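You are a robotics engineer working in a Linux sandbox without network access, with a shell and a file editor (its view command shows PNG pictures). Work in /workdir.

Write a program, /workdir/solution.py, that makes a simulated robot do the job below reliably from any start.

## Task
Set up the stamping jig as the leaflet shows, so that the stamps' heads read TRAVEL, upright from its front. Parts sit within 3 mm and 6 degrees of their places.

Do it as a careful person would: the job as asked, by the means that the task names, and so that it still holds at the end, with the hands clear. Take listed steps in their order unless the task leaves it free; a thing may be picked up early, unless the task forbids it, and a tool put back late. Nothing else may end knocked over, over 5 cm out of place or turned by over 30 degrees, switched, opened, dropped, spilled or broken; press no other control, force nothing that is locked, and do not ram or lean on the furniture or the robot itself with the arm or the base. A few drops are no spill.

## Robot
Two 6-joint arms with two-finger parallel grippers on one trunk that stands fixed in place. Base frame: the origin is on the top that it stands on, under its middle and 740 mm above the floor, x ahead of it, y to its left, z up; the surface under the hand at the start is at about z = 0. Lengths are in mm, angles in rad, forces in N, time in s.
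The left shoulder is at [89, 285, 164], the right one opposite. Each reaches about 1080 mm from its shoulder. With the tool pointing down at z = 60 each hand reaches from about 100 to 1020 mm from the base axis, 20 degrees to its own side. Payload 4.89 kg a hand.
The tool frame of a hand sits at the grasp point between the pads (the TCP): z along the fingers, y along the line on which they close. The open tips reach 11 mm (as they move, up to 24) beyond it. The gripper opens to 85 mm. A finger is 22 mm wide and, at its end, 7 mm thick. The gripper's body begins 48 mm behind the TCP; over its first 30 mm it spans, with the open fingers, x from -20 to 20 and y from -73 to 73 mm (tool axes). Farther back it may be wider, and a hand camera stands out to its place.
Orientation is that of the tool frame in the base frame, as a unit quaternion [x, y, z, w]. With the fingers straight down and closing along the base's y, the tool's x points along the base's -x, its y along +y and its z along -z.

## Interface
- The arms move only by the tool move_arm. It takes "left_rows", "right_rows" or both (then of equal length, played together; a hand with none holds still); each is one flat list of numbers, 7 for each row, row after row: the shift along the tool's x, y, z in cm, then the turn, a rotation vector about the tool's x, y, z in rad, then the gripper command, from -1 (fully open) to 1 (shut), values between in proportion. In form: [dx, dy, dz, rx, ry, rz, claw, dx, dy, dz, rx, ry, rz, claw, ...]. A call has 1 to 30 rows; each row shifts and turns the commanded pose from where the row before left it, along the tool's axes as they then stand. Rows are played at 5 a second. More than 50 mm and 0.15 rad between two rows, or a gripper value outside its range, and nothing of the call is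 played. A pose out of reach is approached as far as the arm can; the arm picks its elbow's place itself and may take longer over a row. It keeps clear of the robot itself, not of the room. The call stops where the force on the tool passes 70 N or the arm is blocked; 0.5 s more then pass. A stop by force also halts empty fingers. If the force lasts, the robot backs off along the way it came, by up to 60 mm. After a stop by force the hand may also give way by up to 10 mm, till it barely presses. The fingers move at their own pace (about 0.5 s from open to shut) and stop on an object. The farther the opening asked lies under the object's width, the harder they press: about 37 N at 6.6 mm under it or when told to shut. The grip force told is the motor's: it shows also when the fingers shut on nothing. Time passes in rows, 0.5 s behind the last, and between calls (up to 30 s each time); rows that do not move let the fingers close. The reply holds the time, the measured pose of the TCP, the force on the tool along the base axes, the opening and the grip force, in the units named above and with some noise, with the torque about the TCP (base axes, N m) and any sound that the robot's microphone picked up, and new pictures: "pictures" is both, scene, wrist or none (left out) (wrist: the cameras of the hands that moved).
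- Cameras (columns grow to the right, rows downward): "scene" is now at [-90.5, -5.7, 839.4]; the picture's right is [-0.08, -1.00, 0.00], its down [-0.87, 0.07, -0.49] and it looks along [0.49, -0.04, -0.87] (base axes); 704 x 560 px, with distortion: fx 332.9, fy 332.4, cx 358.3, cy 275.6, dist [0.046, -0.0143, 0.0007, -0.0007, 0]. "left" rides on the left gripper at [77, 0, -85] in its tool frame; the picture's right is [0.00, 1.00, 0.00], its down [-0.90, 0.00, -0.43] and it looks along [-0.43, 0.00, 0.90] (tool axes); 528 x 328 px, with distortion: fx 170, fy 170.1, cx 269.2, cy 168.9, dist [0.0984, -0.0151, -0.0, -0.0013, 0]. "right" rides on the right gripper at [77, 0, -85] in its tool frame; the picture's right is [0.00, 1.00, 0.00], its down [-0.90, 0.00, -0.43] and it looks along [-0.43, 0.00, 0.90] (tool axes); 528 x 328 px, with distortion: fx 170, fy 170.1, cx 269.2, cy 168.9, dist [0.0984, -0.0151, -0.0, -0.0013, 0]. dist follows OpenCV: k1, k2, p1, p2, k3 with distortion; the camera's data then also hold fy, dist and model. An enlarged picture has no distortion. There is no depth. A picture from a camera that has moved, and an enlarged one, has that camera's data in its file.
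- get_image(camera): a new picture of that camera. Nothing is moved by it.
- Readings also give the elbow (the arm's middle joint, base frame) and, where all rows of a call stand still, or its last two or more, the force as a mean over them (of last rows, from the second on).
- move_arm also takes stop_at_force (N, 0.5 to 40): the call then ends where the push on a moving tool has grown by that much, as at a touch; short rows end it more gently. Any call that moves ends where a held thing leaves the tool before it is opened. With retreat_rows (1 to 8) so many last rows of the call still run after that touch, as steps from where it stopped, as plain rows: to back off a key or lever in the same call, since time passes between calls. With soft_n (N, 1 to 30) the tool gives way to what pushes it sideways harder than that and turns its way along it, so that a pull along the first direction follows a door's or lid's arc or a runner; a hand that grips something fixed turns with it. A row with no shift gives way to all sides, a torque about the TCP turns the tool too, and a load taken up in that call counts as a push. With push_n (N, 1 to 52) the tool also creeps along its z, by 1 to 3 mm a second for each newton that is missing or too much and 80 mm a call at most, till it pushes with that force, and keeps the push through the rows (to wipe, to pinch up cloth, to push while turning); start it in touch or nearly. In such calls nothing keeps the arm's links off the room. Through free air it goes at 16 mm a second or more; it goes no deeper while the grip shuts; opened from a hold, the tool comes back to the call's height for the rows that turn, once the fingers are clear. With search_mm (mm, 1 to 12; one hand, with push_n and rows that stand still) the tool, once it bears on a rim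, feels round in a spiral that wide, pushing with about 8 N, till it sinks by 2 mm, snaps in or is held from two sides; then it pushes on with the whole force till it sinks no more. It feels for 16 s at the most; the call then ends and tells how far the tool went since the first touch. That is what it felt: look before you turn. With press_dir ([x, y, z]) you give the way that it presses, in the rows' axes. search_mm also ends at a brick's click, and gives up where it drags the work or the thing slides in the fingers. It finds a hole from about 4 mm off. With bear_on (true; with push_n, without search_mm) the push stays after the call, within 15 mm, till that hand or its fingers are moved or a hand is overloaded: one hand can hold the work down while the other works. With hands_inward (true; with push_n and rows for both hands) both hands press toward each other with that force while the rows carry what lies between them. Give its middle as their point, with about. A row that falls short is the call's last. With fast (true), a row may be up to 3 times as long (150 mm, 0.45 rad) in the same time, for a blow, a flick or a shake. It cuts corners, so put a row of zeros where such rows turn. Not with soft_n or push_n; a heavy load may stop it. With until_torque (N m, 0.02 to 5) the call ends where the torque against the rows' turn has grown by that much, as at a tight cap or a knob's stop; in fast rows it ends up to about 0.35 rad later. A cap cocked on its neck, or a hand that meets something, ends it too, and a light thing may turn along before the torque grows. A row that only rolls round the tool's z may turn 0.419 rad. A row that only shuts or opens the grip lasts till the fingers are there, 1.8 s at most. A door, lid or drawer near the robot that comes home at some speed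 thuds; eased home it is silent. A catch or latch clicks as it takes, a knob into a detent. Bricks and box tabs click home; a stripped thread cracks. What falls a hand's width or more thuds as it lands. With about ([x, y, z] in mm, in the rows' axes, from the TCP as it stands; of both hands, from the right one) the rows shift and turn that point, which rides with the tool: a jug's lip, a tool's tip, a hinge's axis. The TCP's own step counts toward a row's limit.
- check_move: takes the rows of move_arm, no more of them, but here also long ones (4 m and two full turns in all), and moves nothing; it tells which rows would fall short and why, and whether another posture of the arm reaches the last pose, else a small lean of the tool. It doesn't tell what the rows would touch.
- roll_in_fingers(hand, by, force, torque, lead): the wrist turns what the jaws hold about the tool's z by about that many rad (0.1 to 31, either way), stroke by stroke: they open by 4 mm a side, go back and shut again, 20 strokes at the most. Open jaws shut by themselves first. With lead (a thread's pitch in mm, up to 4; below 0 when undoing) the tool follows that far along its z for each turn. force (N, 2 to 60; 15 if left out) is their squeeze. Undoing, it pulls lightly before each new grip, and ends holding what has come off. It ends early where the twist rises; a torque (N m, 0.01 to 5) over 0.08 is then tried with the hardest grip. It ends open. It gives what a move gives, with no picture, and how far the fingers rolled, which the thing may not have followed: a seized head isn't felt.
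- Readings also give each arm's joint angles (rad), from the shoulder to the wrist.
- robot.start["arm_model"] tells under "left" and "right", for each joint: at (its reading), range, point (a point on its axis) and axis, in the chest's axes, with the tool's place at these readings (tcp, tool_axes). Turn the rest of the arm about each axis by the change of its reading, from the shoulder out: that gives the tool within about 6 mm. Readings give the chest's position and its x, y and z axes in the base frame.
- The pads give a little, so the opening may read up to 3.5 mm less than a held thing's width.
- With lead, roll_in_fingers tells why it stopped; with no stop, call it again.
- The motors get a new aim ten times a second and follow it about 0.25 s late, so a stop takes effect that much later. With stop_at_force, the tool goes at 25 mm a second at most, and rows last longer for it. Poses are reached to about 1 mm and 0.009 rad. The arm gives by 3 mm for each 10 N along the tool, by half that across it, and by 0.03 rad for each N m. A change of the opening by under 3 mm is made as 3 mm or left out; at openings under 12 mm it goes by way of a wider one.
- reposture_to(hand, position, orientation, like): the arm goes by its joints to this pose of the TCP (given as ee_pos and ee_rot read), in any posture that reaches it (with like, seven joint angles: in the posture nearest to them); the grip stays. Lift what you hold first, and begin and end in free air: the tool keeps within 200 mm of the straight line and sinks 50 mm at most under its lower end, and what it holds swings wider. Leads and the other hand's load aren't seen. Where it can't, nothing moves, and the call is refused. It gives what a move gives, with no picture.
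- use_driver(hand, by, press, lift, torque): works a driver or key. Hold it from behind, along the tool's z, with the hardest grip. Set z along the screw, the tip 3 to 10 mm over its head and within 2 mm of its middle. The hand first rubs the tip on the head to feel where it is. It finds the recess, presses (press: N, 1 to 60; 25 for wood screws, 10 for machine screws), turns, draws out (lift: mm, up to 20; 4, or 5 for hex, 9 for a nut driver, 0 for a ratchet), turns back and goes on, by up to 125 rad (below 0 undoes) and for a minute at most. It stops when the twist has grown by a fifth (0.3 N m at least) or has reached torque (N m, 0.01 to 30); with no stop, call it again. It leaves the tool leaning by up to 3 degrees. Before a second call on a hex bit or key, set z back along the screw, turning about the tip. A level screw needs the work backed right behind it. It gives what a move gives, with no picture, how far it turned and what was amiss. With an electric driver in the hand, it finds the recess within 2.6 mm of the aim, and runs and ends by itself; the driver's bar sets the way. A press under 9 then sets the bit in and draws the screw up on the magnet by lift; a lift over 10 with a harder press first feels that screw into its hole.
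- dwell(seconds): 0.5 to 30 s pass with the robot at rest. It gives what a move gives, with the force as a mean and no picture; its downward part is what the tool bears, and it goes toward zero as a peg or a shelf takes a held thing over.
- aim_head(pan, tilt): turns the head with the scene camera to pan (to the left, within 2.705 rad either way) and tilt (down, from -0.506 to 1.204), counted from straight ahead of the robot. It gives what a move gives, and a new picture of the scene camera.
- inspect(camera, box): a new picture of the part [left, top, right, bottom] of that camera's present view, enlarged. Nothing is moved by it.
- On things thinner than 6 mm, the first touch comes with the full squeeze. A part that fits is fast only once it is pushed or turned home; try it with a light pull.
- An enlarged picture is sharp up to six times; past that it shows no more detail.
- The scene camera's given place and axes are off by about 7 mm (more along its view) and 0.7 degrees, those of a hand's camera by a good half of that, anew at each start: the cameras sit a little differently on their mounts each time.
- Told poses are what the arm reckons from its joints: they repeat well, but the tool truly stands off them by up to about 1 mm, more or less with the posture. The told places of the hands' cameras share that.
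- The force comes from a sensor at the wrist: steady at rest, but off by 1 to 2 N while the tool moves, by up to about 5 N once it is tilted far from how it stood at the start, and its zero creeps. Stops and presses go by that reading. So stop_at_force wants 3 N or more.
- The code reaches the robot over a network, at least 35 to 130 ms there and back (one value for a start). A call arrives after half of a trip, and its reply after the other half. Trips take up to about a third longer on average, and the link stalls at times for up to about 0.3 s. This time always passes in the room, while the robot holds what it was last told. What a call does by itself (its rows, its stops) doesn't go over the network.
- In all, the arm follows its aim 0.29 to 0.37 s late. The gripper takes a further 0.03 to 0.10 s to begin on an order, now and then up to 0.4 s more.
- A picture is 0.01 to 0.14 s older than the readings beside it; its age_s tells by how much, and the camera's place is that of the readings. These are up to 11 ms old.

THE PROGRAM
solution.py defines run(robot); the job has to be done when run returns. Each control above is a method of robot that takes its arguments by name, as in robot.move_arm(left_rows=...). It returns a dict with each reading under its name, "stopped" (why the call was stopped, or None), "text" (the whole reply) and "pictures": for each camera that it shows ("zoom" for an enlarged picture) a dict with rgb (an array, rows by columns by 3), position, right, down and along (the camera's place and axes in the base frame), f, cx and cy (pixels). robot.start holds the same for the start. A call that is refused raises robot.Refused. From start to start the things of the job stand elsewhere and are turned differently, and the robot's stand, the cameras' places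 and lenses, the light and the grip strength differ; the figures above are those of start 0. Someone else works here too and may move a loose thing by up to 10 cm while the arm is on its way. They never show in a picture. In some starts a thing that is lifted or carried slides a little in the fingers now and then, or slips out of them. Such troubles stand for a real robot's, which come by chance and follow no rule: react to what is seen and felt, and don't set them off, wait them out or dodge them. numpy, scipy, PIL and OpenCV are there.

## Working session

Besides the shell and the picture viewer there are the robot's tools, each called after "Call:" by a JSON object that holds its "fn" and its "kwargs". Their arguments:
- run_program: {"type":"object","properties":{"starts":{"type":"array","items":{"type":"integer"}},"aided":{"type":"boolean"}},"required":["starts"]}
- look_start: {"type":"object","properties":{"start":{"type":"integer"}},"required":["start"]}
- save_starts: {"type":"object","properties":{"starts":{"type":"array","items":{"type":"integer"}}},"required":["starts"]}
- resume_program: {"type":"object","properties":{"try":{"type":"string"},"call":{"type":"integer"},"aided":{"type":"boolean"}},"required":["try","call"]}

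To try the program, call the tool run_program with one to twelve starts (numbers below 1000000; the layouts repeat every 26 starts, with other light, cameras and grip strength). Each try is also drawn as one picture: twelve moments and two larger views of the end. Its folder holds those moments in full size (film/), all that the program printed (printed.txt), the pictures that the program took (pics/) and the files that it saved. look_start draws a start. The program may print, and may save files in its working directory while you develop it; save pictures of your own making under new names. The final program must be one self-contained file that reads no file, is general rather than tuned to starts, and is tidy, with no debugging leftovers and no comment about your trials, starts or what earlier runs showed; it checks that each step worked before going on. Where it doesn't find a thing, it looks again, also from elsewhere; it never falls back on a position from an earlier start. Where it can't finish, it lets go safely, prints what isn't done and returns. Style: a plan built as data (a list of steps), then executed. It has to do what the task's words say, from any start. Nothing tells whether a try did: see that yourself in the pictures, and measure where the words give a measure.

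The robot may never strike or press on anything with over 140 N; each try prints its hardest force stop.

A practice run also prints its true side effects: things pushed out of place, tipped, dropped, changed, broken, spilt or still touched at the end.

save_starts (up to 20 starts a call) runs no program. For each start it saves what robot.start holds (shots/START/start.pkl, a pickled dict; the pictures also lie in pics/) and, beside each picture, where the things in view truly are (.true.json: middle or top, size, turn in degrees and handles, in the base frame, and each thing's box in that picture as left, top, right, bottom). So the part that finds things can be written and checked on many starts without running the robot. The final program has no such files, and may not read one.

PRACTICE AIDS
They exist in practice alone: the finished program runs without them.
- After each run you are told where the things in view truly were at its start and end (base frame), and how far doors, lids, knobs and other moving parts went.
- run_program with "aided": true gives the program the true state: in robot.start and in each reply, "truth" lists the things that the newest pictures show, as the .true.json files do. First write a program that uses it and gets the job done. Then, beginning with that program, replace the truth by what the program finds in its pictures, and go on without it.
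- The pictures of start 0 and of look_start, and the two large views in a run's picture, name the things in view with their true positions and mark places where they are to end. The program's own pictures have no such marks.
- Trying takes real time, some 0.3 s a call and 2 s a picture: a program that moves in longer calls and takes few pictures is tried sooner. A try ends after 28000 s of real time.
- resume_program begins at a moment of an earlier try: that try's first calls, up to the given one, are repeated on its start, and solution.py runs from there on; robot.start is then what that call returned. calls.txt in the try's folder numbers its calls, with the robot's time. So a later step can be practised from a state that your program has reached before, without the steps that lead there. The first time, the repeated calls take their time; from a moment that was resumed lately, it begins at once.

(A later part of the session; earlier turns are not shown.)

```bash
cd /workdir && cat dev/p3_fit.py dev/p4_find.py
```

```text
# ---------------------------------------------------------------- pictures

def camera_pose(picture):
    m = np.eye(4)
    m[:3] = np.column_stack([picture[key] for key in ("right", "down", "along", "position")])
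    return m


def sample(image, pixels, border=cv2.BORDER_REPLICATE):
    """The image's values at an array (rows, columns, 2) of pixel places."""
    return cv2.remap(image, pixels.astype(np.float32), None, cv2.INTER_LINEAR, borderMode=border)


class View:
    """An enlarged picture of a hand camera, with the tool as it stood then."""

    def __init__(self, picture, hand):
        self.hand = hand
        self.told = camera_pose(picture)
        self.tool = self.told @ inverse(hand.mount)
        self.solids = gripper_solids(hand.opening)
        self.focal = picture["f"]
        self.centre = np.array([picture["cx"], picture["cy"]])
        self.image = cv2.GaussianBlur(picture["rgb"].astype(np.float32), (0, 0), 0.7)

    @property
    def camera(self):
        return self.told @ self.hand.mount_error

    def project(self, points):
        local = carry(inverse(self.camera), points)
        return local[..., :2] / np.maximum(local[..., 2:], 1.0) * self.focal + self.centre

    def sees(self, points, margin=4):
        """Which points are inside the picture and not behind the gripper."""
        pixels = self.project(points)
        inside = ((pixels > margin) & (pixels < np.array(self.image.shape[1::-1]) - 1 - margin)).all(1)
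        to_tool = inverse(self.tool)
        return inside & ~hidden(carry(to_tool, points), carry(to_tool, self.camera[:3, 3]), self.solids)

    def plane(self, frame, half_x, half_y, step):
        """The xy plane of a frame as a picture (x along the columns, y along the rows), and where it is seen."""
        x, y = np.meshgrid(np.arange(-half_x, half_x + step / 2, step), np.arange(-half_y, half_y + step / 2, step))
        points = carry(frame, np.stack([x, y, np.zeros_like(x)], -1))
        return sample(self.image, self.project(points)), self.sees(points.reshape(-1, 3), 1).reshape(x.shape)


# ---------------------------------------------------------------- fitting a shape to pictures

class Edges:
    """How the picture changes across each edge point of a shape that one view shows."""

    STEP = 0.5

    def __init__(self, view, shape, where, reach, covers=()):
        eye = view.camera[:3, 3]
        world = carry(where, shape.points)
        seen = view.sees(world) & ~hidden(shape.points, carry(inverse(where), eye), shape.solids)
        for frame, solids in covers:
            seen &= ~hidden(carry(inverse(frame), world), carry(inverse(frame), eye), solids)
        self.view, self.points = view, shape.points[seen]
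        if not seen.any():
            return
        world = world[seen]
        self.pixels = view.project(world)
        along = unit(view.project(world + 0.1 * shape.tangents[seen] @ where[:3, :3].T) - self.pixels)
        self.normals = along[:, ::-1] * (1, -1)
        self.scale = view.focal / carry(inverse(view.camera), world)[:, 2]
        span = math.ceil((reach * self.scale.max() + 4) / self.STEP)
        self.offsets = np.arange(-span, span + 1) * self.STEP
        across = self.pixels[:, None] + self.offsets[:, None] * self.normals[:, None]
        colour = np.mean([sample(view.image, across + k * along[:, None]) for k in (-1.5, 0, 1.5)], axis=0)
        self.slope = np.linalg.norm(np.gradient(colour, self.STEP, axis=1), axis=2)
        contrast = self.slope / (np.linalg.norm(colour, axis=2) + 60)
        self.strength = contrast ** 2 / (contrast ** 2 + 0.04 ** 2)

    def motion(self, where):
        """Pixels that each point goes across its edge for a shift or turn of the thing, and of the camera."""
        to_camera = inverse(self.view.camera) @ where
        local = carry(to_camera, self.points)
        push = np.c_[self.normals, -(self.normals * local[:, :2]).sum(1) / local[:, 2]] * self.scale[:, None]
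        own = push @ to_camera[:3, :3]
        return np.c_[own, np.cross(self.points, own)], -np.c_[push, np.cross(local, push)]

    def nearest(self, reach):
        """The offset in pixels of the likeliest edge near each point, and how clear that edge is."""
        window = np.maximum(reach * self.scale, 1.5)[:, None]
        slope = self.slope
        peak = (slope >= np.roll(slope, 1, 1)) & (slope > np.roll(slope, -1, 1)) & (np.abs(self.offsets) <= window)
        merit = peak * np.sqrt(slope) * self.strength * np.exp(-(self.offsets / window) ** 2)
        rows, best = np.arange(len(slope)), merit[:, 1:-1].argmax(1) + 1
        before, top, after = slope[rows, best - 1], slope[rows, best], slope[rows, best + 1]
        fine = np.clip(0.5 * (before - after) / np.minimum(before - 2 * top + after, -1e-6), -1, 1)
        return self.offsets[best] + fine * self.STEP, peak[rows, best] * self.strength[rows, best]


def edges_in(views, shape, where, reach, covers):
    found = [Edges(view, shape, where, reach, covers) for view in views]
    return [edges for edges in found if len(edges.points)]


def search(views, shape, where, ranges, covers=()):
    """The pose on a grid round the given one at which the shape lies on the most edges.

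    ranges maps an axis (0 to 2 shifts, 3 to 5 turns) to how far it is searched either way.
    """
    radius = np.linalg.norm(shape.points, axis=1).max()
    sizes = {axis: span * (radius if axis > 2 else 1) for axis, span in ranges.items()}
    spacing = max(0.6, (np.prod([2 * size for size in sizes.values()]) / 6000) ** (1 / len(sizes)))
    ticks = [np.linspace(-ranges[a], ranges[a], 2 * math.ceil(sizes[a] / spacing) + 1) if a in ranges else [0.0]
             for a in range(6)]
    grid = np.stack(np.meshgrid(*ticks), -1).reshape(-1, 6)
    merit = np.zeros(len(grid))
    for edges in edges_in(views, shape, where, 0.75 * sum(sizes.values()), covers):
        blur = max(0.35 * spacing * edges.scale.mean() / Edges.STEP, 1.0)
        strength = cv2.GaussianBlur(edges.strength.astype(np.float32), (0, 1), blur)
        columns = np.rint((edges.motion(where)[0] @ grid.T - edges.offsets[0]) / Edges.STEP).astype(int)
        merit += np.take_along_axis(strength, np.clip(columns, 0, len(edges.offsets) - 1), 1).sum(0)
    best = grid[merit.argmax()]
    return where @ pose(best[:3], best[3:])


@dataclass
class Fit:
    pose: np.ndarray
    score: float
    count: int


def refine(views, shape, where, slack, covers=(), mount=False, reaches=(2.0, 1.5, 1.0, 0.8, 0.6, 0.6, 0.6)):
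    """Fits a shape's pose to the edges in the views, and with mount also the camera's place on its hand.

    slack tells how far the pose may be off along and about its own axes. The score is the
    share of the visible edge points that lie on a clear edge.
    """
    if not views:
        return Fit(where, 0.0, 0)
    hand, first = views[0].hand, where
    stiffness = 1 / np.r_[slack, [8.0] * 3 + [0.012] * 3 if mount else [1e-6] * 6] ** 2
    score, count = 0.0, 0
    for reach in reaches:
        found = edges_in(views, shape, where, reach, covers)
        if not found:
            break
        rates = np.vstack([np.hstack(edges.motion(where)) for edges in found])
        offsets, clear = np.hstack([edges.nearest(reach) for edges in found])
        scale = np.hstack([edges.scale for edges in found])
        tolerance = np.maximum(0.35 * reach * scale, 0.6)
        strayed = np.r_[difference(first, where), difference(np.eye(4), hand.mount_error) * mount]
        step = np.zeros(12)
        for _ in range(4):
            weights = 0.25 * clear / (1 + ((offsets - rates @ step) / tolerance) ** 2)
            step = np.linalg.solve(rates.T * weights @ rates + np.diag(stiffness),
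                                   rates.T @ (weights * offsets) - stiffness * strayed)
        where = where @ pose(step[:3], step[3:6])
        if mount:
            hand.mount_error = hand.mount_error @ pose(step[6:9], step[9:])
        on_edge = np.abs(offsets - rates @ step) < np.maximum(0.4 * scale, 1.0)
        score, count = float(np.mean(on_edge & (clear > 0.3))), len(offsets)
    return Fit(where, score, count)


def settle_on(views, kind, guess, covers=()):
    """The best fit of a thing that was sighted at about this pose, trying the ways it may lie."""
    if not views:
        return Fit(guess, 0.0, 0)
    eye, best = views[0].camera[:3, 3], None
    top = carry(guess, (0, 0, kind.size[2]))
    for height, slope in kind.rests:
        spot = eye + (top - eye) * (height + kind.size[2] - eye[2]) / (top[2] - eye[2])
        start = flat(*spot[:2], height, heading(guess)) @ pose(turn=(0, slope, 0))
        start = search(views, kind.shape, start, {0: 12, 1: 8, 5: 0.07}, covers)
        unrolled = (*kind.slack[:3], 1e-4, *kind.slack[4:])
        start = refine(views, kind.shape, start, unrolled, covers, reaches=(3, 3, 2, 2, 1.5, 1)).pose
        fit = refine(views, kind.shape, start, kind.slack, covers, reaches=(1.2, 1, 0.8, 0.6, 0.6))
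        if best is None or fit.score > best.score:
            best = fit
        if best.score > 0.85:
            break
    return best


def learn_mount(hand, stations, poses, kind):
    """Finds where the camera truly sits, from one thing seen at several stations. Returns the thing's fit."""
    corners = box_corners(np.eye(4), kind.size)
    seen = [carry(inverse(views[0].camera) @ where, corners) for views, where in zip(stations, poses)]

    def unpack(x):
        return pose(x[:3], x[3:6]), flat(x[6], x[7], 0, x[8])

    def misfit(x):
        error, where = unpack(x)
        gaps = [carry(inverse(views[0].told @ error) @ where, corners) - points for views, points in zip(stations, seen)]
        return np.r_[np.ravel(gaps), x[:3] / 8, x[3:6] / 0.01]

    start = np.r_[np.zeros(6), poses[0][:2, 3], heading(poses[0])]
    hand.mount_error, where = unpack(least_squares(misfit, start).x)
    return refine(sum(stations, []), kind.shape, where, LEVEL, mount=True)


# ---------------------------------------------------------------- finding things by colour

def tints(image, seen):
    """How much warmer, greener and lighter than the mat each pixel is."""
    red, green, blue = np.moveaxis(np.log(cv2.GaussianBlur(image, (0, 0), 0.7) + 8), 2, 0)
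    tint = np.stack([red - blue, green - red, (red + green + blue) / 3], -1)
    mat = seen & (green - red > 0.08) & (green - blue > -0.03)
    return np.moveaxis(tint - (np.median(tint[mat], axis=0) if mat.sum() > 200 else (-0.1, 0.3, 3.9)), 2, 0)


def on_leaflet(tint, seen, step):
    """The area of the leaflet, whose drawings look like the parts: pale paper that is larger than the jig."""
    warm, green, light = tint
    paper = (seen & (light > 0.5) & (green < -0.17) & (warm > -0.1) & (warm < 0.5)).astype(np.uint8)
    paper = cv2.morphologyEx(paper, cv2.MORPH_OPEN, np.ones((3, 3)))
    paper = cv2.morphologyEx(paper, cv2.MORPH_CLOSE, np.ones((5, 5)))
    area = np.zeros_like(paper)
    for outline in cv2.findContours(paper, cv2.RETR_EXTERNAL, cv2.CHAIN_APPROX_SIMPLE)[0]:
        if cv2.contourArea(outline) * step ** 2 > 7000 and cv2.contourArea(cv2.convexHull(outline)) * step ** 2 > 16000:
            cv2.fillConvexPoly(area, cv2.convexHull(outline), 1)
    return area > 0


def sight(view, kind, centre, radius):
    """Poses, the likeliest first, at which a patch of the thing's colour has its outline."""
    step, (length, width, height) = 1.5, kind.size
    level = kind.rests[0][0]
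    radius = step * round(radius / step)
    image, seen = view.plane(flat(*centre, level + height), radius, radius, step)
    tint = tints(image, seen)
    layers = np.dstack([kind.colour(*tint) * seen * ~on_leaflet(tint, seen, step), seen]).astype(np.float32)
    middle, side = (len(image) - 1) / 2, len(image)

    def average(turned, long, wide, dx=0.0, dy=0.0):
        size = 2 * round(long / step / 2) + 1, 2 * round(wide / step / 2) + 1
        total = cv2.blur(turned, size, borderType=cv2.BORDER_CONSTANT)
        total = np.roll(total, (-round(dy / step), -round(dx / step)), (0, 1))
        return (total[..., 0] + 0.02) / (total[..., 1] + 0.08), total[..., 1]

    found = []
    for degrees in range(0, 180, 3):
        turn = cv2.getRotationMatrix2D((middle, middle), degrees, 1)
        turned = cv2.warpAffine(layers, turn, (side, side))
        inside, share = average(turned, length, width - 2)
        flanks = [average(turned, length, 10, dy=sign * (width / 2 + 6))[0] for sign in (-1, 1)]
        ends = [average(turned, 12, width, dx=sign * (length / 2 + 7))[0] for sign in (-1, 1)]
        merit = (inside - 0.35 * sum(flanks) - 0.15 * sum(ends)) * ramp(share, 0.3, 0.9)
        for _ in range(3):
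            _, best, _, pixel = cv2.minMaxLoc(merit)
            spot = centre + (cv2.invertAffineTransform(turn) @ (*pixel, 1) - middle) * step
            found.append((best, flat(*spot, level, math.radians(degrees))))
            cv2.circle(merit, pixel, round(length / 2 / step), 0, -1)
    kept = []
    for merit, where in sorted(found, key=lambda item: -item[0]):
        if merit > 0.28 and all(np.linalg.norm(where[:2, 3] - other[:2, 3]) > 50 for other in kept):
            kept.append(where)
    return kept[:3]


def redness(view, jig, side):
    """How red the middle of one long side of the jig is; None if the view doesn't show it."""
    face = jig @ pose((0, side * JIG_SIZE[1] / 2, BASE_TOP / 2), (math.pi / 2, 0, 0))
    if side * carry(inverse(jig), view.camera[:3, 3])[1] < JIG_SIZE[1] / 2 + 25:
        return None
    image, seen = view.plane(face, 40, 3, 1.0)
    if seen.mean() < 0.25:
        return None
    return float(np.percentile(np.log((image[seen][:, 0] + 8) / (image[seen][:, 1] + 8)), 70))


# ---------------------------------------------------------------- reading the stamps

def draw_label(letter, half, step):
    """A stamp's head as View.plane shows it: a dark letter on a pale label with a dark rim."""
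    fine, count = 8, round(2 * half / step) + 1
    axis = (np.arange(count * fine) - (count * fine - 1) / 2) * step / fine
    ink = np.zeros((len(axis), len(axis)), np.uint8)
    strokes = [np.rint((np.array(stroke) - axis[0]) * fine / step).astype(np.int32) for stroke in LETTER_STROKES[letter]]
    cv2.polylines(ink, strokes, False, 1, round(1.35 * fine / step))
    ink[np.abs(axis) > 3.7] = 0
    on_label = np.abs(axis) < LABEL_WIDTH / 2
    head = (np.outer(on_label, on_label) & (ink == 0)).astype(np.float32)
    return cv2.resize(cv2.GaussianBlur(head, (0, 0), 0.2 * fine / step), (count, count), interpolation=cv2.INTER_AREA)


LETTER_PATTERNS = {letter: draw_label(letter, 4.5, 0.25) for letter in LETTER_STROKES}
ANY_HEAD = np.mean([np.rot90(draw_label(letter, 6, 0.5), k) for letter in LETTER_STROKES for k in range(4)], axis=0)


def read_letter(view, stamp):
    """The letter on a stamp's head and the stamp's pose turned so that it is upright, or None."""
    results = []
    for quarter in range(4):
        turned = stamp @ flat(0, 0, 0, quarter * math.pi / 2)
        patch = view.plane(turned @ flat(0, 0, STAMP_SIZE[2]), 5, 5, 0.25)[0].mean(2)
        results += [(cv2.matchTemplate(patch, pattern, cv2.TM_CCOEFF_NORMED).max(), letter, turned)
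                    for letter, pattern in LETTER_PATTERNS.items()]
    best, second = sorted(results, key=lambda item: -item[0])[:2]
    return best[1:] if best[0] > 0.72 and best[0] - second[0] > 0.03 else None


def read_stamps(view, holder, half_x, half_y):
    """The letters and poses of the stamps that stand, about square to it, on the xy plane of a frame."""
    top = holder @ flat(0, 0, STAMP_SIZE[2])
    image = view.plane(top, half_x, half_y, 0.5)[0].min(2)
    match = cv2.matchTemplate(image, ANY_HEAD, cv2.TM_CCOEFF_NORMED)
    stamps = {}
    for _ in range(20):
        _, best, _, pixel = cv2.minMaxLoc(match)
        if best < 0.3:
            break
        cv2.circle(match, pixel, 14, 0, -1)
        start = holder @ flat(*(np.array(pixel) * 0.5 + 6 - (half_x, half_y)), 0)
        fit = refine([view], LABEL, start, (2, 2, 0.01, 1e-4, 1e-4, 0.2), reaches=(1.2, 1, 0.8, 0.6, 0.6))
        reading = read_letter(view, fit.pose) if fit.score > 0.6 else None
        if reading:
            stamps.setdefault(*reading)
    return stamps
```

```bash
cd /workdir && cat dev/p5_hand.py
```

```text
# ---------------------------------------------------------------- hands

class Trouble(Exception):
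    """A step did not go as planned."""


DOWN = pose(turn=(0, math.pi, 0))
FULL_OPENING = 85.0
WRIST_RANGE = 2.9
AIM_GRID = np.array([1.0] * 3 + [math.radians(0.5)] * 3)    # the steps in which the arm follows its aim


def downward(x, y, z, facing):
    """The tool pointing down, its camera behind it and looking towards the heading `facing`."""
    return flat(x, y, z, facing) @ DOWN


def gap(a, b):
    """Shift and rotation vector that lead from a to b, in the base axes."""
    return np.r_[b[:3, 3] - a[:3, 3], Rotation.from_matrix(b[:3, :3] @ a[:3, :3].T).as_rotvec()]


def nudged(m, change):
    """The pose m, shifted and turned where it stands, in the base axes."""
    result = pose(m[:3, 3] + change[:3], change[3:])
    result[:3, :3] = result[:3, :3] @ m[:3, :3]
    return result


def facing_and_tilt(tool):
    turn = Rotation.from_matrix((tool @ DOWN)[:3, :3])
    _, _, z, w = turn.as_quat()
    facing = wrap(2 * math.atan2(z, w))
    return facing, (Rotation.from_rotvec((0, 0, -facing)) * turn).as_rotvec()


class Hand:
    """One arm with its gripper and its camera."""

    def __init__(self, robot, side):
        self.robot, self.side = robot, side
        self.outward = 1 if side == "left" else -1
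        model = robot.start["arm_model"][side]
        self.foot = np.array(model["point"][0][:2])
        self.sidestep = abs(np.subtract(model["tcp"], model["point"][0]) @ model["axis"][1])
        self.claw = -1.0
        self.offset = np.zeros(6)   # from the tool's told pose to the one that goes with its camera's told pose
        self.read(robot.start)
        self.aim = self.tool
        self.lens = robot.start["pictures"][side]
        self.mount = inverse(self.tool) @ camera_pose(self.lens)
        self.mount_error = np.eye(4)
        self.calibrated = False

    def read(self, reply):
        told = pose(reply[self.side + "_ee_pos"], Rotation.from_quat(reply[self.side + "_ee_rot"]).as_rotvec())
        self.tool = nudged(told, self.offset)
        self.opening = reply[self.side + "_grip_width"]
        self.force = np.array(reply[self.side + "_contact_force"])
        return reply

    def distance(self, position):
        return float(np.linalg.norm(np.asarray(position)[:2] - self.foot))

    def bearing(self, position):
        """The heading of the arm when its tool points down at this position."""
        dx, dy = np.asarray(position)[:2] - self.foot
        return math.atan2(dy, dx) + self.outward * math.asin(min(1.0, self.sidestep / math.hypot(dx, dy)))

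    def harder(self, tool, margin):
        """A tool pose moved by the margin towards the nearer edge of the arm's reach."""
        outwards = unit(tool[:2, 3] - self.foot) * (1 if self.distance(tool[:3, 3]) > 500 else -1)
        return shifted(tool, *(margin * outwards), -margin / 2)

    def wrist(self, tool):
        return wrap(facing_and_tilt(tool)[0] - self.bearing(tool[:3, 3]))

    def leg(self, start, end, step, turn):
        """Poses along a straight line, turning the way that keeps the wrist inside its range."""
        wrists = self.wrist(start), self.wrist(end)
        tilts = facing_and_tilt(start)[1], facing_and_tilt(end)[1]

        def between(share):
            position = start[:3, 3] + share * (end[:3, 3] - start[:3, 3])
            facing = self.bearing(position) + wrists[0] + share * (wrists[1] - wrists[0])
            return flat(*position, facing) @ pose(turn=tilts[0] + share * (tilts[1] - tilts[0])) @ DOWN

        trial = [between(k / 8) for k in range(9)]
        steps = np.array([difference(a, b) for a, b in zip(trial, trial[1:])])
        count = math.ceil(8 * max(np.linalg.norm(steps[:, :3], axis=1).max() / step,
                                  np.linalg.norm(steps[:, 3:], axis=1).max() / turn, 0.01))
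        return [between((k + 1) / count) for k in range(count)]

    def rows(self, goals, step, turn):
        poses = [self.aim]
        for goal in goals:
            poses += self.leg(poses[-1], goal, step, turn)
        return [[*(difference(a, b) * (0.1, 0.1, 0.1, 1, 1, 1)), self.claw] for a, b in zip(poses, poses[1:])]

    def as_argument(self, rows):
        return {self.side + "_rows": [float(value) for row in rows for value in row]}

    def play(self, rows, **options):
        """Plays the rows and returns why they were stopped, if they were."""
        for first in range(0, len(rows), 30):
            batch = rows[first:first + 30]
            reply = self.read(self.robot.move_arm(**self.as_argument(batch), **options))
            if reply["stopped"]:
                self.aim = self.tool
                return reply["stopped"]
            for row in batch:
                self.aim = self.aim @ pose(np.multiply(row[:3], 10), row[3:6])
        return None

    def can_reach(self, *goals):
        if any(abs(self.wrist(goal)) > WRIST_RANGE or self.distance(goal[:3, 3]) < self.sidestep for goal in goals):
            return False
        rows = self.rows(goals, 300, 0.9)
        return len(rows) <= 30 and "short" not in self.robot.check_move(**self.as_argument(rows))["text"]

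    def move(self, *goals, step=40):
        """Goes through the goals in free air."""
        stopped = self.play(self.rows(goals, step, 0.135))
        self.aim = nudged(self.tool, np.clip(gap(self.tool, self.aim), -0.8 * AIM_GRID, 0.8 * AIM_GRID))
        if stopped or np.linalg.norm(self.tool[:3, 3] - goals[-1][:3, 3]) > 8:
            raise Trouble(f"the {self.side} hand did not get where it was sent ({stopped or 'out of reach'})")

    def line_up(self, goal, point=(0, 0, 0)):
        """Brings a point that rides with the tool as exactly to its place as the arm's steps allow."""
        self.move(goal, step=20)
        for _ in range(4):
            self.rest()
            error = gap(self.tool, goal)
            error[:3] = carry(goal, point) - carry(self.tool, point)
            error[2] = 0
            steps = np.where(np.abs(error) > 0.62 * AIM_GRID, np.round(error / AIM_GRID), 0)
            if not steps.any():
                return
            if steps[3:].any():
                steps[:3] = 0
            self.move(nudged(self.aim, steps * AIM_GRID))
        self.rest()

    def sink(self, depth, step, force, along=(0, 0, -1)):
        """Goes down by the depth, or until it touches. Tells whether it touched."""
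        goal = shifted(self.aim, *(depth * np.array(along)))
        return depth > 0.2 and bool(self.play(self.rows([goal], step, 0.1), stop_at_force=force))

    def rest(self):
        self.read(self.robot.dwell(seconds=0.5))

    def set_opening(self, width):
        self.claw = float(np.clip(1 - 2 * width / FULL_OPENING, -1, 1))
        self.play([[0, 0, 0, 0, 0, 0, self.claw]] * 2)

    def look(self, points, margin=3):
        """An enlarged picture of the points from where the hand stands, or None if they are out of view."""
        local = carry(inverse(self.tool @ self.mount @ self.mount_error), points)
        local = local[local[:, 2] > 10]
        if not len(local):
            return None
        lens = self.lens
        matrix = np.array([[lens["f"], 0, lens["cx"]], [0, lens.get("fy", lens["f"]), lens["cy"]], [0, 0, 1]])
        rays = np.c_[np.clip(local[:, :2] / local[:, 2:], -1.5, 1.5), np.ones(len(local))]
        pixels = cv2.projectPoints(rays, np.zeros(3), np.zeros(3), matrix, np.array(lens.get("dist", [0.0] * 5)))[0][:, 0]
        size = np.array(lens["rgb"].shape[1::-1])
        low, high = np.clip(pixels.min(0) - margin, 0, size), np.clip(pixels.max(0) + margin, 0, size)
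        if (high - low).min() < 5:
            return None
        reply = self.robot.inspect(camera=self.side, box=[int(round(value)) for value in (*low, *high)])
        view = View(reply["pictures"]["zoom"], self)
        change = gap(self.tool, view.tool)
        self.offset, self.tool, self.aim = self.offset + change, view.tool, nudged(self.aim, change)
        return view
```

```bash
cd /workdir && cat dev/p6_job.py
```

```text
# ---------------------------------------------------------------- the job

LOOK_HEIGHT = 138.0     # of the TCP; the tips then pass over everything on the mat
CLEAR_HEIGHT = 108.0    # of the lowest point of whatever is carried
HIGH = 305.0            # over the leaflet and under the shelf
LOOK_OPENING = 56.0
GOOD_FIT = 0.6
ATTEMPTS = 6
SURVEY_STATIONS = [(300, 0), (300, -240), (300, 240), (370, -380), (390, 120), (390, -150), (350, 400), (240, 60)]


def nearest_turn(found, expected):
    """A symmetric thing's pose, half turned if that brings it nearer to the expected one."""
    return found if abs(wrap(heading(found) - heading(expected))) < math.pi / 2 else found @ HALF_TURN


def at_height(tool, z):
    return shifted(tool, z=z - tool[2, 3])


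def square_region(centre, radius, z):
    return [(centre[0] + i * radius, centre[1] + j * radius, z) for i in (-1, 0, 1) for j in (-1, 0, 1)]


class Job:
    def __init__(self, robot):
        self.hands = {side: Hand(robot, side) for side in ("right", "left")}
        self.hand = self.hands["right"]
        self.jig = None
        self.fitted = []
        self.last_seen = {}
        self.held = None        # the part in the fingers,
        self.grip = None        # its pose in the tool frame,
        self.source = None      # and the pose that it was taken from

    # ------------------------------------------------------------ getting about

    def prepare(self):
        """Both hands rise off the leaflet and draw back, and the left one makes room."""
        for hand in self.hands.values():
            up = at_height(hand.tool, max(hand.tool[2, 3], HIGH))
            hand.move(up, downward(min(up[0, 3], 360), up[1, 3], HIGH, 0))
            hand.set_opening(LOOK_OPENING)
        self.swing(self.hands["left"], math.radians(150))

    def swing(self, hand, bearing):
        """Takes a hand round its arm's foot, stretching it once it is past the bench."""
        dx, dy = hand.tool[:2, 3] - hand.foot
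        start, goals = math.atan2(dy, dx), []
        for angle in np.linspace(start, bearing, math.ceil(abs(bearing - start) / 0.3) + 2)[1:]:
            radius = np.interp(angle, [0.0, 1.2, 2.6], [330, 400, 560])
            spot = hand.foot + radius * np.array([math.cos(angle), math.sin(angle)])
            goals.append(downward(*spot, HIGH, hand.bearing(spot)))
        hand.move(*goals)

    def safe_height(self):
        if self.held is None:
            return LOOK_HEIGHT
        return max(LOOK_HEIGHT, CLEAR_HEIGHT + box_corners(self.grip, self.held.kind.size)[:, 2].max())

    def route(self, goal, start=None, height=None):
        """Up, across and down to the goal."""
        start = self.hand.aim if start is None else start
        height = height or self.safe_height()
        return [at_height(start, max(height, start[2, 3])), at_height(goal, max(height, goal[2, 3])), goal]

    def first_in_reach(self, tools):
        return next((tool for tool in tools if self.hand.can_reach(*self.route(tool))), None)

    def travel(self, tool):
        self.hand.move(*self.route(tool), step=25 if self.held else 40)
        self.hand.rest()
        self.check_hold()

    def go(self, *choices):
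        """Goes to the first of these tool poses that is in reach."""
        tool = self.first_in_reach(choices)
        if tool is None:
            raise Trouble(f"the {self.hand.side} hand cannot reach the place")
        self.travel(tool)

    @staticmethod
    def over_rack(rack):
        return [flat(*rack[:2, 3], 175, facing) @ flat(50, 0, 0) @ DOWN for facing in (0, -0.8, 0.8, -1.6, 1.6, 3.1)]

    def viewpoints(self, where, aside=38.0):
        """Tool poses that look along a thing from a little to one side, the handiest first."""
        poses = []
        for rank, (along, across, turn) in enumerate([(0, aside, 0), (50, aside, 0), (-50, aside, 0), (0, 0, math.pi / 2)]):
            for flip in (0, math.pi):
                for side in (1, -1):
                    frame = flat(*where[:2, 3], self.safe_height(), heading(where) + flip + turn)
                    tool = frame @ flat(along, side * across, 0) @ DOWN
                    swivel = abs(self.hand.wrist(tool) - self.hand.wrist(self.hand.aim))
                    poses.append((10 * rank + swivel + (tool[0, 3] - where[0, 3]) / 100, tool))
        return [tool for _, tool in sorted(poses, key=lambda item: item[0])]

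    # ------------------------------------------------------------ looking

    def covers(self):
        """What the hand holds, as something that hides other things."""
        if self.held is None:
            return []
        length, width, height = self.held.kind.size
        return [(self.hand.tool @ self.grip, Shape().solid(length + 3, width + 3, -1, height + 1).solids)]

    def close_views(self, where, size, margin=8.0):
        spans = [(-0.5, 0.02), (-0.02, 0.5)] if size[0] > 100 else [(-0.5, 0.5)]
        views = [self.hand.look(box_corners(where, size, margin, span)) for span in spans]
        return [view for view in views if view]

    def sightings(self, kind, centre, radius):
        view = self.hand.look(square_region(centre, radius, kind.size[2]))
        return sight(view, kind, np.array(centre, float), radius + 60) if view else []

    def lookouts(self, kind, guess):
        """Takes the hand to one place after another, and yields the middle and radius of what it overlooks there."""
        side = {"jig": 0, RACK.name: 240}.get(kind.name, -240) if guess is None else guess[1, 3]
        stations = sorted(SURVEY_STATIONS[:3], key=lambda station: abs(station[1] - side)) + SURVEY_STATIONS[3:]
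        places = [([downward(x, y, 280, 0)], (x - 10, y), 230) for x, y in stations]
        if guess is not None:
            places.insert(0, (self.over_rack(guess) if kind is RACK else self.viewpoints(guess), guess[:2, 3], 130))
        for tools, centre, radius in places:
            tool = self.first_in_reach(tools)
            if tool is not None:
                self.travel(tool)
                yield centre, radius

    def identify(self, kind, centre, radius):
        """The pose of a thing that has the colour and the edges of its kind, and the views that show it; or None."""
        lying = replace(kind, slack=kind.slack if self.hand.calibrated else ANY_WAY)
        for rough in self.sightings(kind, centre, radius):
            views = self.close_views(rough, kind.size, 14)
            fit = settle_on(views, lying, rough, self.covers())
            if fit.score > GOOD_FIT and fit.count > 60 and lean(fit.pose) < 0.3:
                return fit.pose, views
        return None

    def locate(self, kind, guess=None):
        """Finds a thing and measures it from close above. The hand goes low only over what has been identified."""
        for centre, radius in self.lookouts(kind, guess):
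            aimed_at = guess if radius < 200 else None
            for _ in range(4):
                found = self.identify(kind, centre, radius)
                if found is None:
                    break
                if aimed_at is not None:
                    change = gap(aimed_at, nearest_turn(found[0], aimed_at))
                    if np.linalg.norm(change[:2]) < 25 and abs(change[5]) < 0.3:
                        return found
                aimed_at, centre, radius = found[0], found[0][:2, 3], 130
                self.go(*self.viewpoints(aimed_at))
        raise Trouble(f"the {kind.name} was not found")

    # ------------------------------------------------------------ the jig

    def study_jig(self):
        """Looks at the jig from all round. That tells where the camera sits on its hand, and which side is the front."""
        hand, kind = self.hand, jig_kind(self.fitted)
        for _ in range(ATTEMPTS):
            self.jig = self.locate(kind, self.jig)[0]
            stations, poses = [], []
            for tool in self.stations_round(self.jig):
                self.travel(tool)
                found = self.identify(kind, self.jig[:2, 3], 130)
                if found:
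                    poses.append(nearest_turn(found[0], self.jig))
                    stations.append(found[1])
            if len(stations) < 3:
                continue
            fit = learn_mount(hand, stations, poses, kind)
            singles = [refine(views, kind.shape, fit.pose, LEVEL) for views in stations]
            agree = all(np.linalg.norm(gap(fit.pose, single.pose)[:2]) < 0.8 and single.score > GOOD_FIT for single in singles)
            if not agree:
                hand.mount_error = np.eye(4)
                continue
            hand.calibrated = True
            front = self.front_side(sum(stations, []), fit.pose)
            if front:
                self.jig = fit.pose if front < 0 else fit.pose @ HALF_TURN
                return
        raise Trouble("the jig could not be measured")

    def stations_round(self, jig):
        """Tool poses that look at the jig from its four sides, in the order of the wrist's turn."""
        stations = []
        for quarter in range(4):
            for skew in (0, 0.3, -0.3):
                frame = flat(*jig[:2, 3], LOOK_HEIGHT, heading(jig) + quarter * math.pi / 2 + skew)
                tool = frame @ (flat(-25, 0, 0) if quarter % 2 else flat(15, 0, 35 * quarter)) @ DOWN
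                if self.hand.can_reach(*self.route(tool)):
                    stations.append(tool)
                    break
        return sorted(stations, key=self.hand.wrist, reverse=self.hand.wrist(self.hand.aim) > 0)

    @staticmethod
    def front_side(views, jig):
        """The sign of y on the long side that bears the red label, or 0 if that isn't clear."""
        reds = [max((red for red in (redness(view, jig, side) for view in views) if red is not None), default=0.1)
                for side in (-1, 1)]
        return 0 if max(reds) < 0.35 or abs(reds[0] - reds[1]) < 0.25 else (-1 if reds[0] > reds[1] else 1)

    def measure_jig(self):
        """Measures the jig from where the hand stands. Tells whether it is still where it was."""
        kind = jig_kind(self.fitted)
        views = self.close_views(self.jig, kind.size)
        fit = refine(views, kind.shape, self.jig, LEVEL, self.covers())
        if fit.score < GOOD_FIT or fit.count < 25 or np.linalg.norm(gap(self.jig, fit.pose)[:2]) > 2.5:
            return False
        self.jig = fit.pose
        return True

    def find_jig_again(self):
        found = nearest_turn(self.locate(jig_kind(self.fitted), self.jig)[0], self.jig)
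        if abs(gap(self.jig, found)[5]) > 0.6:
            views = []
            for tool in self.stations_round(found):
                self.go(at_height(tool, max(tool[2, 3], self.safe_height())))
                views += self.close_views(found, JIG_SIZE)
            front = self.front_side(views, found)
            if not front:
                raise Trouble("the jig's front could not be told")
            found = found if front < 0 else found @ HALF_TURN
        self.jig = found

    # ------------------------------------------------------------ picking

    def find_stamp(self, part):
        """The pose of a stamp in the rack, read from above."""
        for centre, radius in self.lookouts(RACK, self.last_seen.get(RACK.name)):
            for rack in self.sightings(RACK, centre, radius)[:2]:
                floor = shifted(rack, z=SOCKET_FLOOR)
                view = self.hand.look(box_corners(shifted(floor, z=STAMP_SIZE[2]), (150, 100, 0)))
                stamps = read_stamps(view, floor, 90, 70) if view else {}
                if stamps:
                    self.last_seen[RACK.name] = rack
                    self.last_seen.update({f"stamp {letter}": where for letter, where in stamps.items()})
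                if part.letter in stamps:
                    return stamps[part.letter]
        raise Trouble(f"{part.name} was not found")

    def grasp_pose(self, part, where, place, flip):
        tcp_level = part.tip_level + tip_reach(part.kind.size[1])
        return where @ flat(place, 0, tcp_level, flip) @ DOWN

    def seats(self, part):
        seat = self.jig @ part.seat
        return [seat] if part.letter else [seat, seat @ HALF_TURN]

    def choose_grasp(self, part, where):
        """Where along its length and which way round to grip a part, so that the jig is in reach with it."""
        hand = self.hand
        height = max(CLEAR_HEIGHT + part.tip_level + tip_reach(0), LOOK_HEIGHT)
        for margin, place in itertools.product((10, 0), part.grip_places):
            options = []
            for flip, seat in itertools.product((0, math.pi), self.seats(part)):
                grasp, goal = self.grasp_pose(part, where, place, flip), self.grasp_pose(part, seat, place, flip)
                cost = abs(hand.wrist(grasp) - hand.wrist(goal)) + 0.3 * abs(hand.wrist(grasp) - hand.wrist(hand.aim))
                cost += 0.5 * (grasp[0, 0] + goal[0, 0]) + 3 * (max(abs(hand.wrist(grasp)), abs(hand.wrist(goal))) > 2.7)
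                options.append((cost, flip, hand.harder(grasp, margin), hand.harder(goal, margin)))
            for _, flip, grasp, goal in sorted(options, key=lambda option: option[0]):
                if hand.can_reach(*self.route(grasp), *self.route(goal, grasp, height)):
                    return place, flip
        raise Trouble(f"the {part.name} is out of reach")

    def recheck_stamp(self, part, where):
        view = self.hand.look(box_corners(shifted(where, z=40), (12, 12, 30), 8))
        start = search([view], LABEL, where, {0: 4, 1: 4})
        fit = refine([view], LABEL, start, (3, 3, 0.3, 0.005, 0.005, 0.1), reaches=(1.2, 1, 0.8, 0.6, 0.6))
        reading = read_letter(view, fit.pose) if fit.score > GOOD_FIT else None
        if reading and reading[0] == part.letter and abs(gap(where, reading[1])[5]) < 0.3:
            return reading[1]
        return None

    def recheck_bar(self, part, where, earlier):
        views = self.close_views(where, part.kind.size)
        fit = refine(earlier + views, part.kind.shape, where, part.kind.slack)
        check = refine(views, part.kind.shape, fit.pose, LEVEL, reaches=(0.6,))
        return fit.pose if check.score > GOOD_FIT else None

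    def pick(self, part):
        hand, views = self.hand, []
        _, width, height = part.kind.size
        where = self.last_seen.get(part.name)
        if not part.letter:
            where, views = self.locate(part.kind, where)
            self.last_seen[part.name] = where
        elif where is None:
            where = self.find_stamp(part)
        place, flip = self.choose_grasp(part, where)
        approach = height - part.tip_level + 10
        self.go(self.grasp_pose(part, where, place, flip) @ flat(0, 0, -approach))
        where = self.recheck_stamp(part, where) if part.letter else self.recheck_bar(part, where, views)
        if where is None:
            if part.letter:
                del self.last_seen[part.name]
            raise Trouble(f"the {part.name} is no longer where it was seen")

        grasp = self.grasp_pose(part, where if lean(where) > 0.06 else flat(*where[:3, 3], heading(where)), place, flip)
        hand.set_opening(width + 11)
        hand.line_up(grasp @ flat(0, 0, -approach))
        hand.sink(approach, 2.0 if part.kind is TAG else 4.0, 6, along=grasp[:3, 2])
        if gap(grasp, hand.tool)[2] > min(height - part.tip_level - 0.5, 8):
            raise Trouble(f"the fingers did not get down round the {part.name}")
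        hand.set_opening(0)
        if abs(hand.opening - width + 1) > 3:
            raise Trouble(f"the {part.name} is not between the fingers")
        self.held, self.source = part, where
        self.grip = self.centred(inverse(hand.tool) @ where, flip)
        hand.move(shifted(hand.aim, z=30 if part.letter else 12), step=8)
        self.check_hold()

    @staticmethod
    def centred(grip, flip):
        """The grip once the pads have squared the part up between them."""
        square = DOWN @ flat(0, 0, 0, flip)
        pitch = difference(square, grip)[4]
        return pose((grip[0, 3], 0, grip[2, 3])) @ square @ pose(turn=(0, pitch, 0))

    def check_hold(self):
        if self.held is not None and self.hand.opening < self.held.kind.size[1] - 5:
            part, self.held = self.held, None
            self.last_seen[part.name] = None if part.letter else flat(*self.hand.tool[:2, 3], 0, heading(self.hand.tool))
            raise Trouble(f"the {part.name} slipped out of the fingers")

    def measure_grip(self):
        """Sees how the part sits in the fingers. Returns by how much its ends have moved since the last look."""
        self.check_hold()
        kind = self.held.kind
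        views = self.close_views(self.hand.tool @ self.grip, kind.size, 10)
        tool, loose = self.hand.tool, (3, 0.7, 3, 0.01, 0.05, 0.01)

        def slide(fit):
            ends = box_corners(fit.pose, kind.size) - box_corners(tool @ self.grip, kind.size)
            return np.linalg.norm(ends, axis=1).max()

        # One view tells little about how far down a stamp hangs, so that is kept unless the stamp has moved.
        best = refine(views, kind.shape, tool @ self.grip, (3, 0.7, 0.3, 0.01, 0.05, 0.01) if kind is STAMP else loose)
        if best.score < 0.8 or slide(best) > 2.5:
            for pitch in (0, 0.1, -0.1, 0.22, -0.22):
                start = search(views, kind.shape, tool @ pose(turn=(0, pitch, 0)) @ self.grip, {0: 12, 2: 12, 4: 0.07})
                best = max(best, refine(views, kind.shape, start, loose), key=lambda fit: fit.score)
        if best.score < 0.5:
            raise Trouble(f"the {self.held.name} could not be made out in the fingers")
        moved, self.grip = slide(best), inverse(tool) @ best.pose
        return moved

    # ------------------------------------------------------------ placing

    def tool_over(self, part, rise):
        """The tool poses that hold the part this far over its seat, the one that turns the wrist least first."""
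        tools = [shifted(seat, z=rise) @ inverse(self.grip) for seat in self.seats(part)]
        return sorted(tools, key=lambda tool: abs(self.hand.wrist(tool) - self.hand.wrist(self.hand.aim)))

    def bring_over_seat(self, part):
        """Carries the part to just over its seat, and lines it up by looks at the jig and at the grip."""
        hand, hover = self.hand, part.entry + 4
        # Beside the jig, the part hides little of it and is itself seen against the bare mat.
        beside, rise = (50, CLEAR_HEIGHT - part.seat[2, 3]) if part.letter else (36, POST_TOP + 15 - part.seat[2, 3])
        for _ in range(3):
            tool = self.first_in_reach(self.tool_over(part, 0))
            spots = [] if tool is None else [shifted(tool, z=rise) @ flat(0, side * beside, 0) for side in (1, -1)]
            self.go(*sorted(spots, key=lambda spot: spot[0, 3]))
            self.measure_grip()
            if self.measure_jig():
                break
            self.find_jig_again()
        else:
            raise Trouble("the jig does not stay in place")
        hand.move(self.tool_over(part, rise)[0], step=15)
        for _ in range(4):
            hand.line_up(self.tool_over(part, hover)[0], self.grip[:3, 3])
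            if part.letter or self.measure_grip() < 0.7:
                return
        raise Trouble(f"the {part.name} keeps sliding in the fingers")

    def height_over_seat(self, part):
        return (self.hand.tool @ self.grip)[2, 3] - part.seat[2, 3]

    def put(self, part):
        """Lowers the part onto its seat by feel, and lets go only once the seat bears it."""
        hand = self.hand
        self.bring_over_seat(part)
        self.check_hold()
        touched = hand.sink(self.height_over_seat(part) - part.entry + 4, 1.0, 7)
        if not touched:
            hand.sink(self.height_over_seat(part) - 3, 2.0, 9)
        if self.height_over_seat(part) < part.entry - 2.5:
            touched = hand.sink(self.height_over_seat(part) + 6, 1.0, 6)
        self.check_hold()
        if not touched or abs(self.height_over_seat(part)) > min(part.entry / 2.4, 5):
            raise Trouble(f"the {part.name} came to {self.height_over_seat(part):.0f} mm over its seat")
        self.let_go()
        self.last_seen[part.name] = self.jig @ part.seat

    def let_go(self):
        hand = self.hand
        hand.set_opening(hand.opening + 10)
        self.held = None
        hand.move(shifted(hand.aim, z=30), step=10)
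        hand.move(at_height(hand.aim, max(hand.aim[2, 3], LOOK_HEIGHT)))
        hand.set_opening(LOOK_OPENING)

    def is_seated(self, part):
        """Looks, from over the jig, whether the part sits in its place."""
        seat = self.jig @ part.seat
        if part.letter:
            view = self.hand.look(box_corners(shifted(seat, z=STAMP_SIZE[2]), (12, 12, 0), 10))
            where = read_stamps(view, seat, 12, 12).get(part.letter) if view else None
            return where is not None and np.abs(gap(seat, where)[:2]).max() < 2.5 and abs(gap(seat, where)[5]) < 0.09
        fit = refine(self.close_views(seat, part.kind.size), part.kind.shape, seat, ANY_WAY, [(self.jig, posts().solids)])
        error = np.abs(difference(seat, fit.pose))
        return fit.score > GOOD_FIT and error[:3].max() < 2 and error[4:].max() < 0.02

    def install(self, part):
        problem = None
        for _ in range(ATTEMPTS):
            try:
                if self.held is None:
                    self.pick(part)
                self.put(part)
                if self.is_seated(part):
                    self.fitted.append(part)
                    return
                raise Trouble(f"the {part.name} does not sit in its place")
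            except Trouble as trouble:
                problem = trouble
                print(f"Trying again: {trouble}.")
                self.back_off()
        raise problem

    def back_off(self):
        hand = self.hand
        hand.rest()
        if self.held is not None and hand.opening < self.held.kind.size[1] - 5:
            self.held = None
        if self.held is None:
            hand.set_opening(min(hand.opening + 10, LOOK_OPENING))
        hand.move(at_height(hand.aim, max(hand.aim[2, 3], self.safe_height())), step=12)
        if self.held is None:
            hand.set_opening(LOOK_OPENING)

    def check_word(self):
        """Reads the heads from above, from the jig's front."""
        self.find_jig_again()
        self.go(*(flat(*self.jig[:2, 3], 190, facing) @ flat(60, 0, 0) @ DOWN for facing in (0, 0.8, -0.8)))
        wrong = [part.name for part in self.fitted if part.letter and not self.is_seated(part)]
        if wrong:
            raise Trouble(f"not in place: {', '.join(wrong)}")

    def withdraw(self):
        self.go(downward(330, -300 if self.hand.side == "right" else 400, HIGH, 0))


def build_plan():
    """The steps as (what it achieves, the method of Job, its arguments), in the leaflet's order."""
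    return [("make room for the working hand", Job.prepare, ()),
            ("find the jig and its front", Job.study_jig, ()),
            *((f"put the {part.name} in place", Job.install, (part,)) for part in parts_in_order()),
            (f"check that the heads read {WORD}", Job.check_word, ()),
            ("take the hands clear", Job.withdraw, ())]


def run(robot):
    job, plan = Job(robot), build_plan()
    for index, (_, action, arguments) in enumerate(plan):
        try:
            action(job, *arguments)
        except (Trouble, robot.Refused) as trouble:
            print(f"Stopped: {trouble}.")
            print("Not done: " + "; ".join(name for name, _, _ in plan[index:]) + ".")
            return
    print(f"The jig is set up and reads {WORD}.")
```

```bash
cd /workdir && cat dev/rec.py dev/sumr.py dev/lv.py
```

```text
import pickle as _pk, functools as _ft, traceback as _tb
LOG=[];STACK=[];NOW=[0];TRACE=[]
def _fm(m):
    r=Rotation.from_matrix(m[:3,:3]);e=r.as_euler('ZYX',degrees=True)
    return '[%.1f %.1f %.1f | %.1f %.1f %.1f]'%(*m[:3,3],*e)
def _f(v):
    if isinstance(v,np.ndarray) and v.shape==(4,4): return _fm(v)
    if isinstance(v,Fit): return 'Fit%s s=%.2f n=%d'%(_fm(v.pose),v.score,v.count)
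    if isinstance(v,(Part,Kind)): return v.name
    if isinstance(v,View): return 'v%d'%v.n
    if isinstance(v,(list,tuple)): return '('+', '.join(_f(x) for x in v)+')'
    if isinstance(v,dict): return '{'+', '.join(k+':'+_f(x) for k,x in v.items())+'}'
    if isinstance(v,(float,np.floating)): return '%.2f'%v
    if isinstance(v,(Job,Hand,Shape)): return ''
    return str(v)
def say(*a): TRACE.append('%6.1f '%NOW[0]+'  '*len(STACK)+' '.join(str(x) for x in a))
_vi=View.__init__
def _init(self,picture,hand):
    _vi(self,picture,hand)
    self.n=len(LOG)
    LOG.append(dict(label='/'.join(STACK),picture=picture,tool=hand.tool.copy(),opening=hand.opening,side=hand.side,mount=hand.mount,mount_error=hand.mount_error.copy()))
View.__init__=_init
_rd=Hand.read
def _read(self,reply):
    NOW[0]=reply['time_s']
    if reply.get('stopped'): say('STOPPED',reply['stopped'],reply[self.side+'_ee_pos'],reply[self.side+'_contact_force'],reply[self.side+'_grip_width'])
    for l in reply.get('text','').split('\n'):
        if 'sound' in l or 'heard' in l: say('SOUND',l)
    return _rd(self,reply)
Hand.read=_read
def _wrap(fn,name,pre=False,post=None,quiet=()):
    @_ft.wraps(fn)
    def w(*a,**k):
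        q=STACK and STACK[-1] in quiet
        if pre: say('>',name,_f(a[1:]))
        STACK.append(name)
        try: r=fn(*a,**k)
        except Exception as e:
            STACK.pop()
            if pre: say('!',name,e)
            raise
        STACK.pop()
        if not q and (r is not None or post or not pre): say(name,'' if pre or name=='learn_mount' else _f([x for x in a if isinstance(x,(View,list,Kind,float,int)) and not (isinstance(x,list) and (not x or isinstance(x[0],tuple)))]),'->',_f(r),post(a) if post else '')
        return r
    return w
for _n in ('study_jig','locate','find_stamp','pick','put','measure_jig','find_jig_again','is_seated','install','back_off','check_word','choose_grasp','let_go','stand_up','find_lying','change_hands','give_up','pick_lying'):
    if hasattr(Job,_n): setattr(Job,_n,_wrap(getattr(Job,_n),_n,True))
Job.measure_grip=_wrap(Job.measure_grip,'measure_grip',False,lambda a:_f(DOWN@a[0].grip))
Hand.sink=_wrap(Hand.sink,'sink',False,lambda a:_f(a[0].tool@DOWN)+' F='+str(a[0].force))
Hand.line_up=_wrap(Hand.line_up,'line_up',False,lambda a:str((gap(a[0].tool,a[1])*[1,1,1,1e3,1e3,1e3]).round(1)))
Hand.set_opening=_wrap(Hand.set_opening,'set_opening',False,lambda a:str(a[0].opening))
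refine=_wrap(refine,'refine',quiet=('settle_on','read_stamps'))
settle_on=_wrap(settle_on,'settle_on');sight=_wrap(sight,'sight');read_stamps=_wrap(read_stamps,'read_stamps')
Job.front_side=staticmethod(_wrap(Job.front_side,'front_side',False,lambda a:_f([[r for r in (redness(v,a[1],s) for v in a[0]) if r is not None] for s in (-1,1)])))
learn_mount=_wrap(learn_mount,'learn_mount',False,lambda a:str(difference(np.eye(4),a[0].mount_error).round(4)))
_run=run
def run(robot):
    try: _run(robot)
    except Exception: print(_tb.format_exc()[-700:])
    finally:
        open('trace.txt','w').write('\n'.join(TRACE)+'\n')
        for d in LOG: d['picture']=dict(d['picture'],rgb=cv2.imencode('.jpg',d['picture']['rgb'],[1,97,cv2.IMWRITE_JPEG_SAMPLING_FACTOR,cv2.IMWRITE_JPEG_SAMPLING_FACTOR_444])[1])
        _pk.dump(LOG,open('views.pkl','wb'))
import sys,glob,re
for pat in sys.argv[1:]:
  for d in sorted(glob.glob('/workdir/runs/%s*'%pat)):
    print('==',d.split('/')[-1])
    line='';t=''
    for l in open(d+'/trace.txt'):
        prev=t;t=l[7:].strip()
        if t.startswith('> install'): print(line); line=l[:6].strip()+' '+t[11:-1].replace('stamp ','').replace('brass ','')+':'
        elif t.startswith('learn_mount'): line+=' cal '+re.sub(r'.* s=(\S+) n=\d+ ',r's=\1 ',t)
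        elif t.startswith('front_side'): line+=' front '+t.split('->')[1]
        elif t.startswith('settle_on'): line+=' f'+re.search(r's=(\S+)',t)[1][1:]
        elif t.startswith('measure_grip'):
            m=re.search(r'-> (\S+) \[(.*) \| \S+ (\S+) \S+\]',t); line+=' g%s(s%s)[%s p%s]'%(m[1],last,m[2],m[3])
        elif t.startswith('refine'): last=max(re.search(r's=(\S+)',t)[1],last if prev.startswith('refine') else '0'); lastn=re.search(r'n=(\S+)',t)[1]
        elif t.startswith('measure_jig'): line+=' J%s/%s%s'%(last,lastn,'' if 'True' in t else ' MOVED')
        elif t.startswith('sink'):
            m=re.search(r'-> (\S+) \[\S+ \S+ (\S+) .*F=\[(.*)\]',t); F=[float(x) for x in m[3].split()]
            line+=' %s%s/%.0f'%('T' if m[1]=='True' else 'v',m[2],(F[0]**2+F[1]**2)**.5)
        elif t.startswith('!'): line+=' <<'+t+'>>'
        elif t.startswith('SOUND'): line+=' <<'+t[:70]+'>>'
        elif t.startswith('STOPPED') and 'as much as' not in t: line+=' <<'+t[:100]+'>>'
    print(line)
import sys,pickle,cv2,numpy as np,math
sys.path.insert(0,'/workdir/dev')
import core as S
from dbg import *
def load(run):
    L=pickle.load(open(f'/workdir/runs/{run}/views.pkl','rb'))
    return L
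def view(L,i):
    d=L[i]; h=FakeHand(); h.mount=d['mount'];h.mount_error=d['mount_error'].copy();h.tool=d['tool'];h.opening=d['opening'];h.side=d['side']
    p=dict(d['picture'],rgb=cv2.imdecode(d['picture']['rgb'],1))
    v=S.View(p,h); v.raw=p['rgb']; v.label=d['label']; return v
def tag(im,t):
    im=np.ascontiguousarray(im); cv2.putText(im,t,(5,18),0,0.6,(255,255,0),2); return im
if __name__=='__main__':
    import glob
    run=glob.glob('/workdir/runs/%s*'%sys.argv[1])[0].split('/')[-1]
    L=load(run); cols=int(sys.argv[2])
    save([tag(view(L,int(i)).raw.copy(),i) for i in sys.argv[3:]],cols=cols)
```

```bash
cd /workdir && python3 dev/sumr.py 014_start19 | cut -c1-220 | head -150
```

```text
== 014_start19
 f.92 f.85 f.96 f.89 f.92 f.97 cal s=0.93 [ 1.2313e+00  1.0892e+00  2.8549e+00  2.0000e-04  5.2000e-03 -4.6000e-03] front  1 ((-0.86, -0.84), (1.16, 1.19))
42.9 tag: f.98 f.96 v39.0/0 g2.63(s0.90)[-0.2 1.2 -21.0 p-0.5] J0.85/211 g3.15(s0.83)[-1.1 1.3 -19.2 p0.5] g0.59(s0.82)[-1.6 1.3 -19.2 p0.2] v46.2/1 v46.2/1 T44.9/0 f.85 v47.4/0 g4.81(s0.91)[0.3 1.2 -22.6 p0.3] J0.85/215
```

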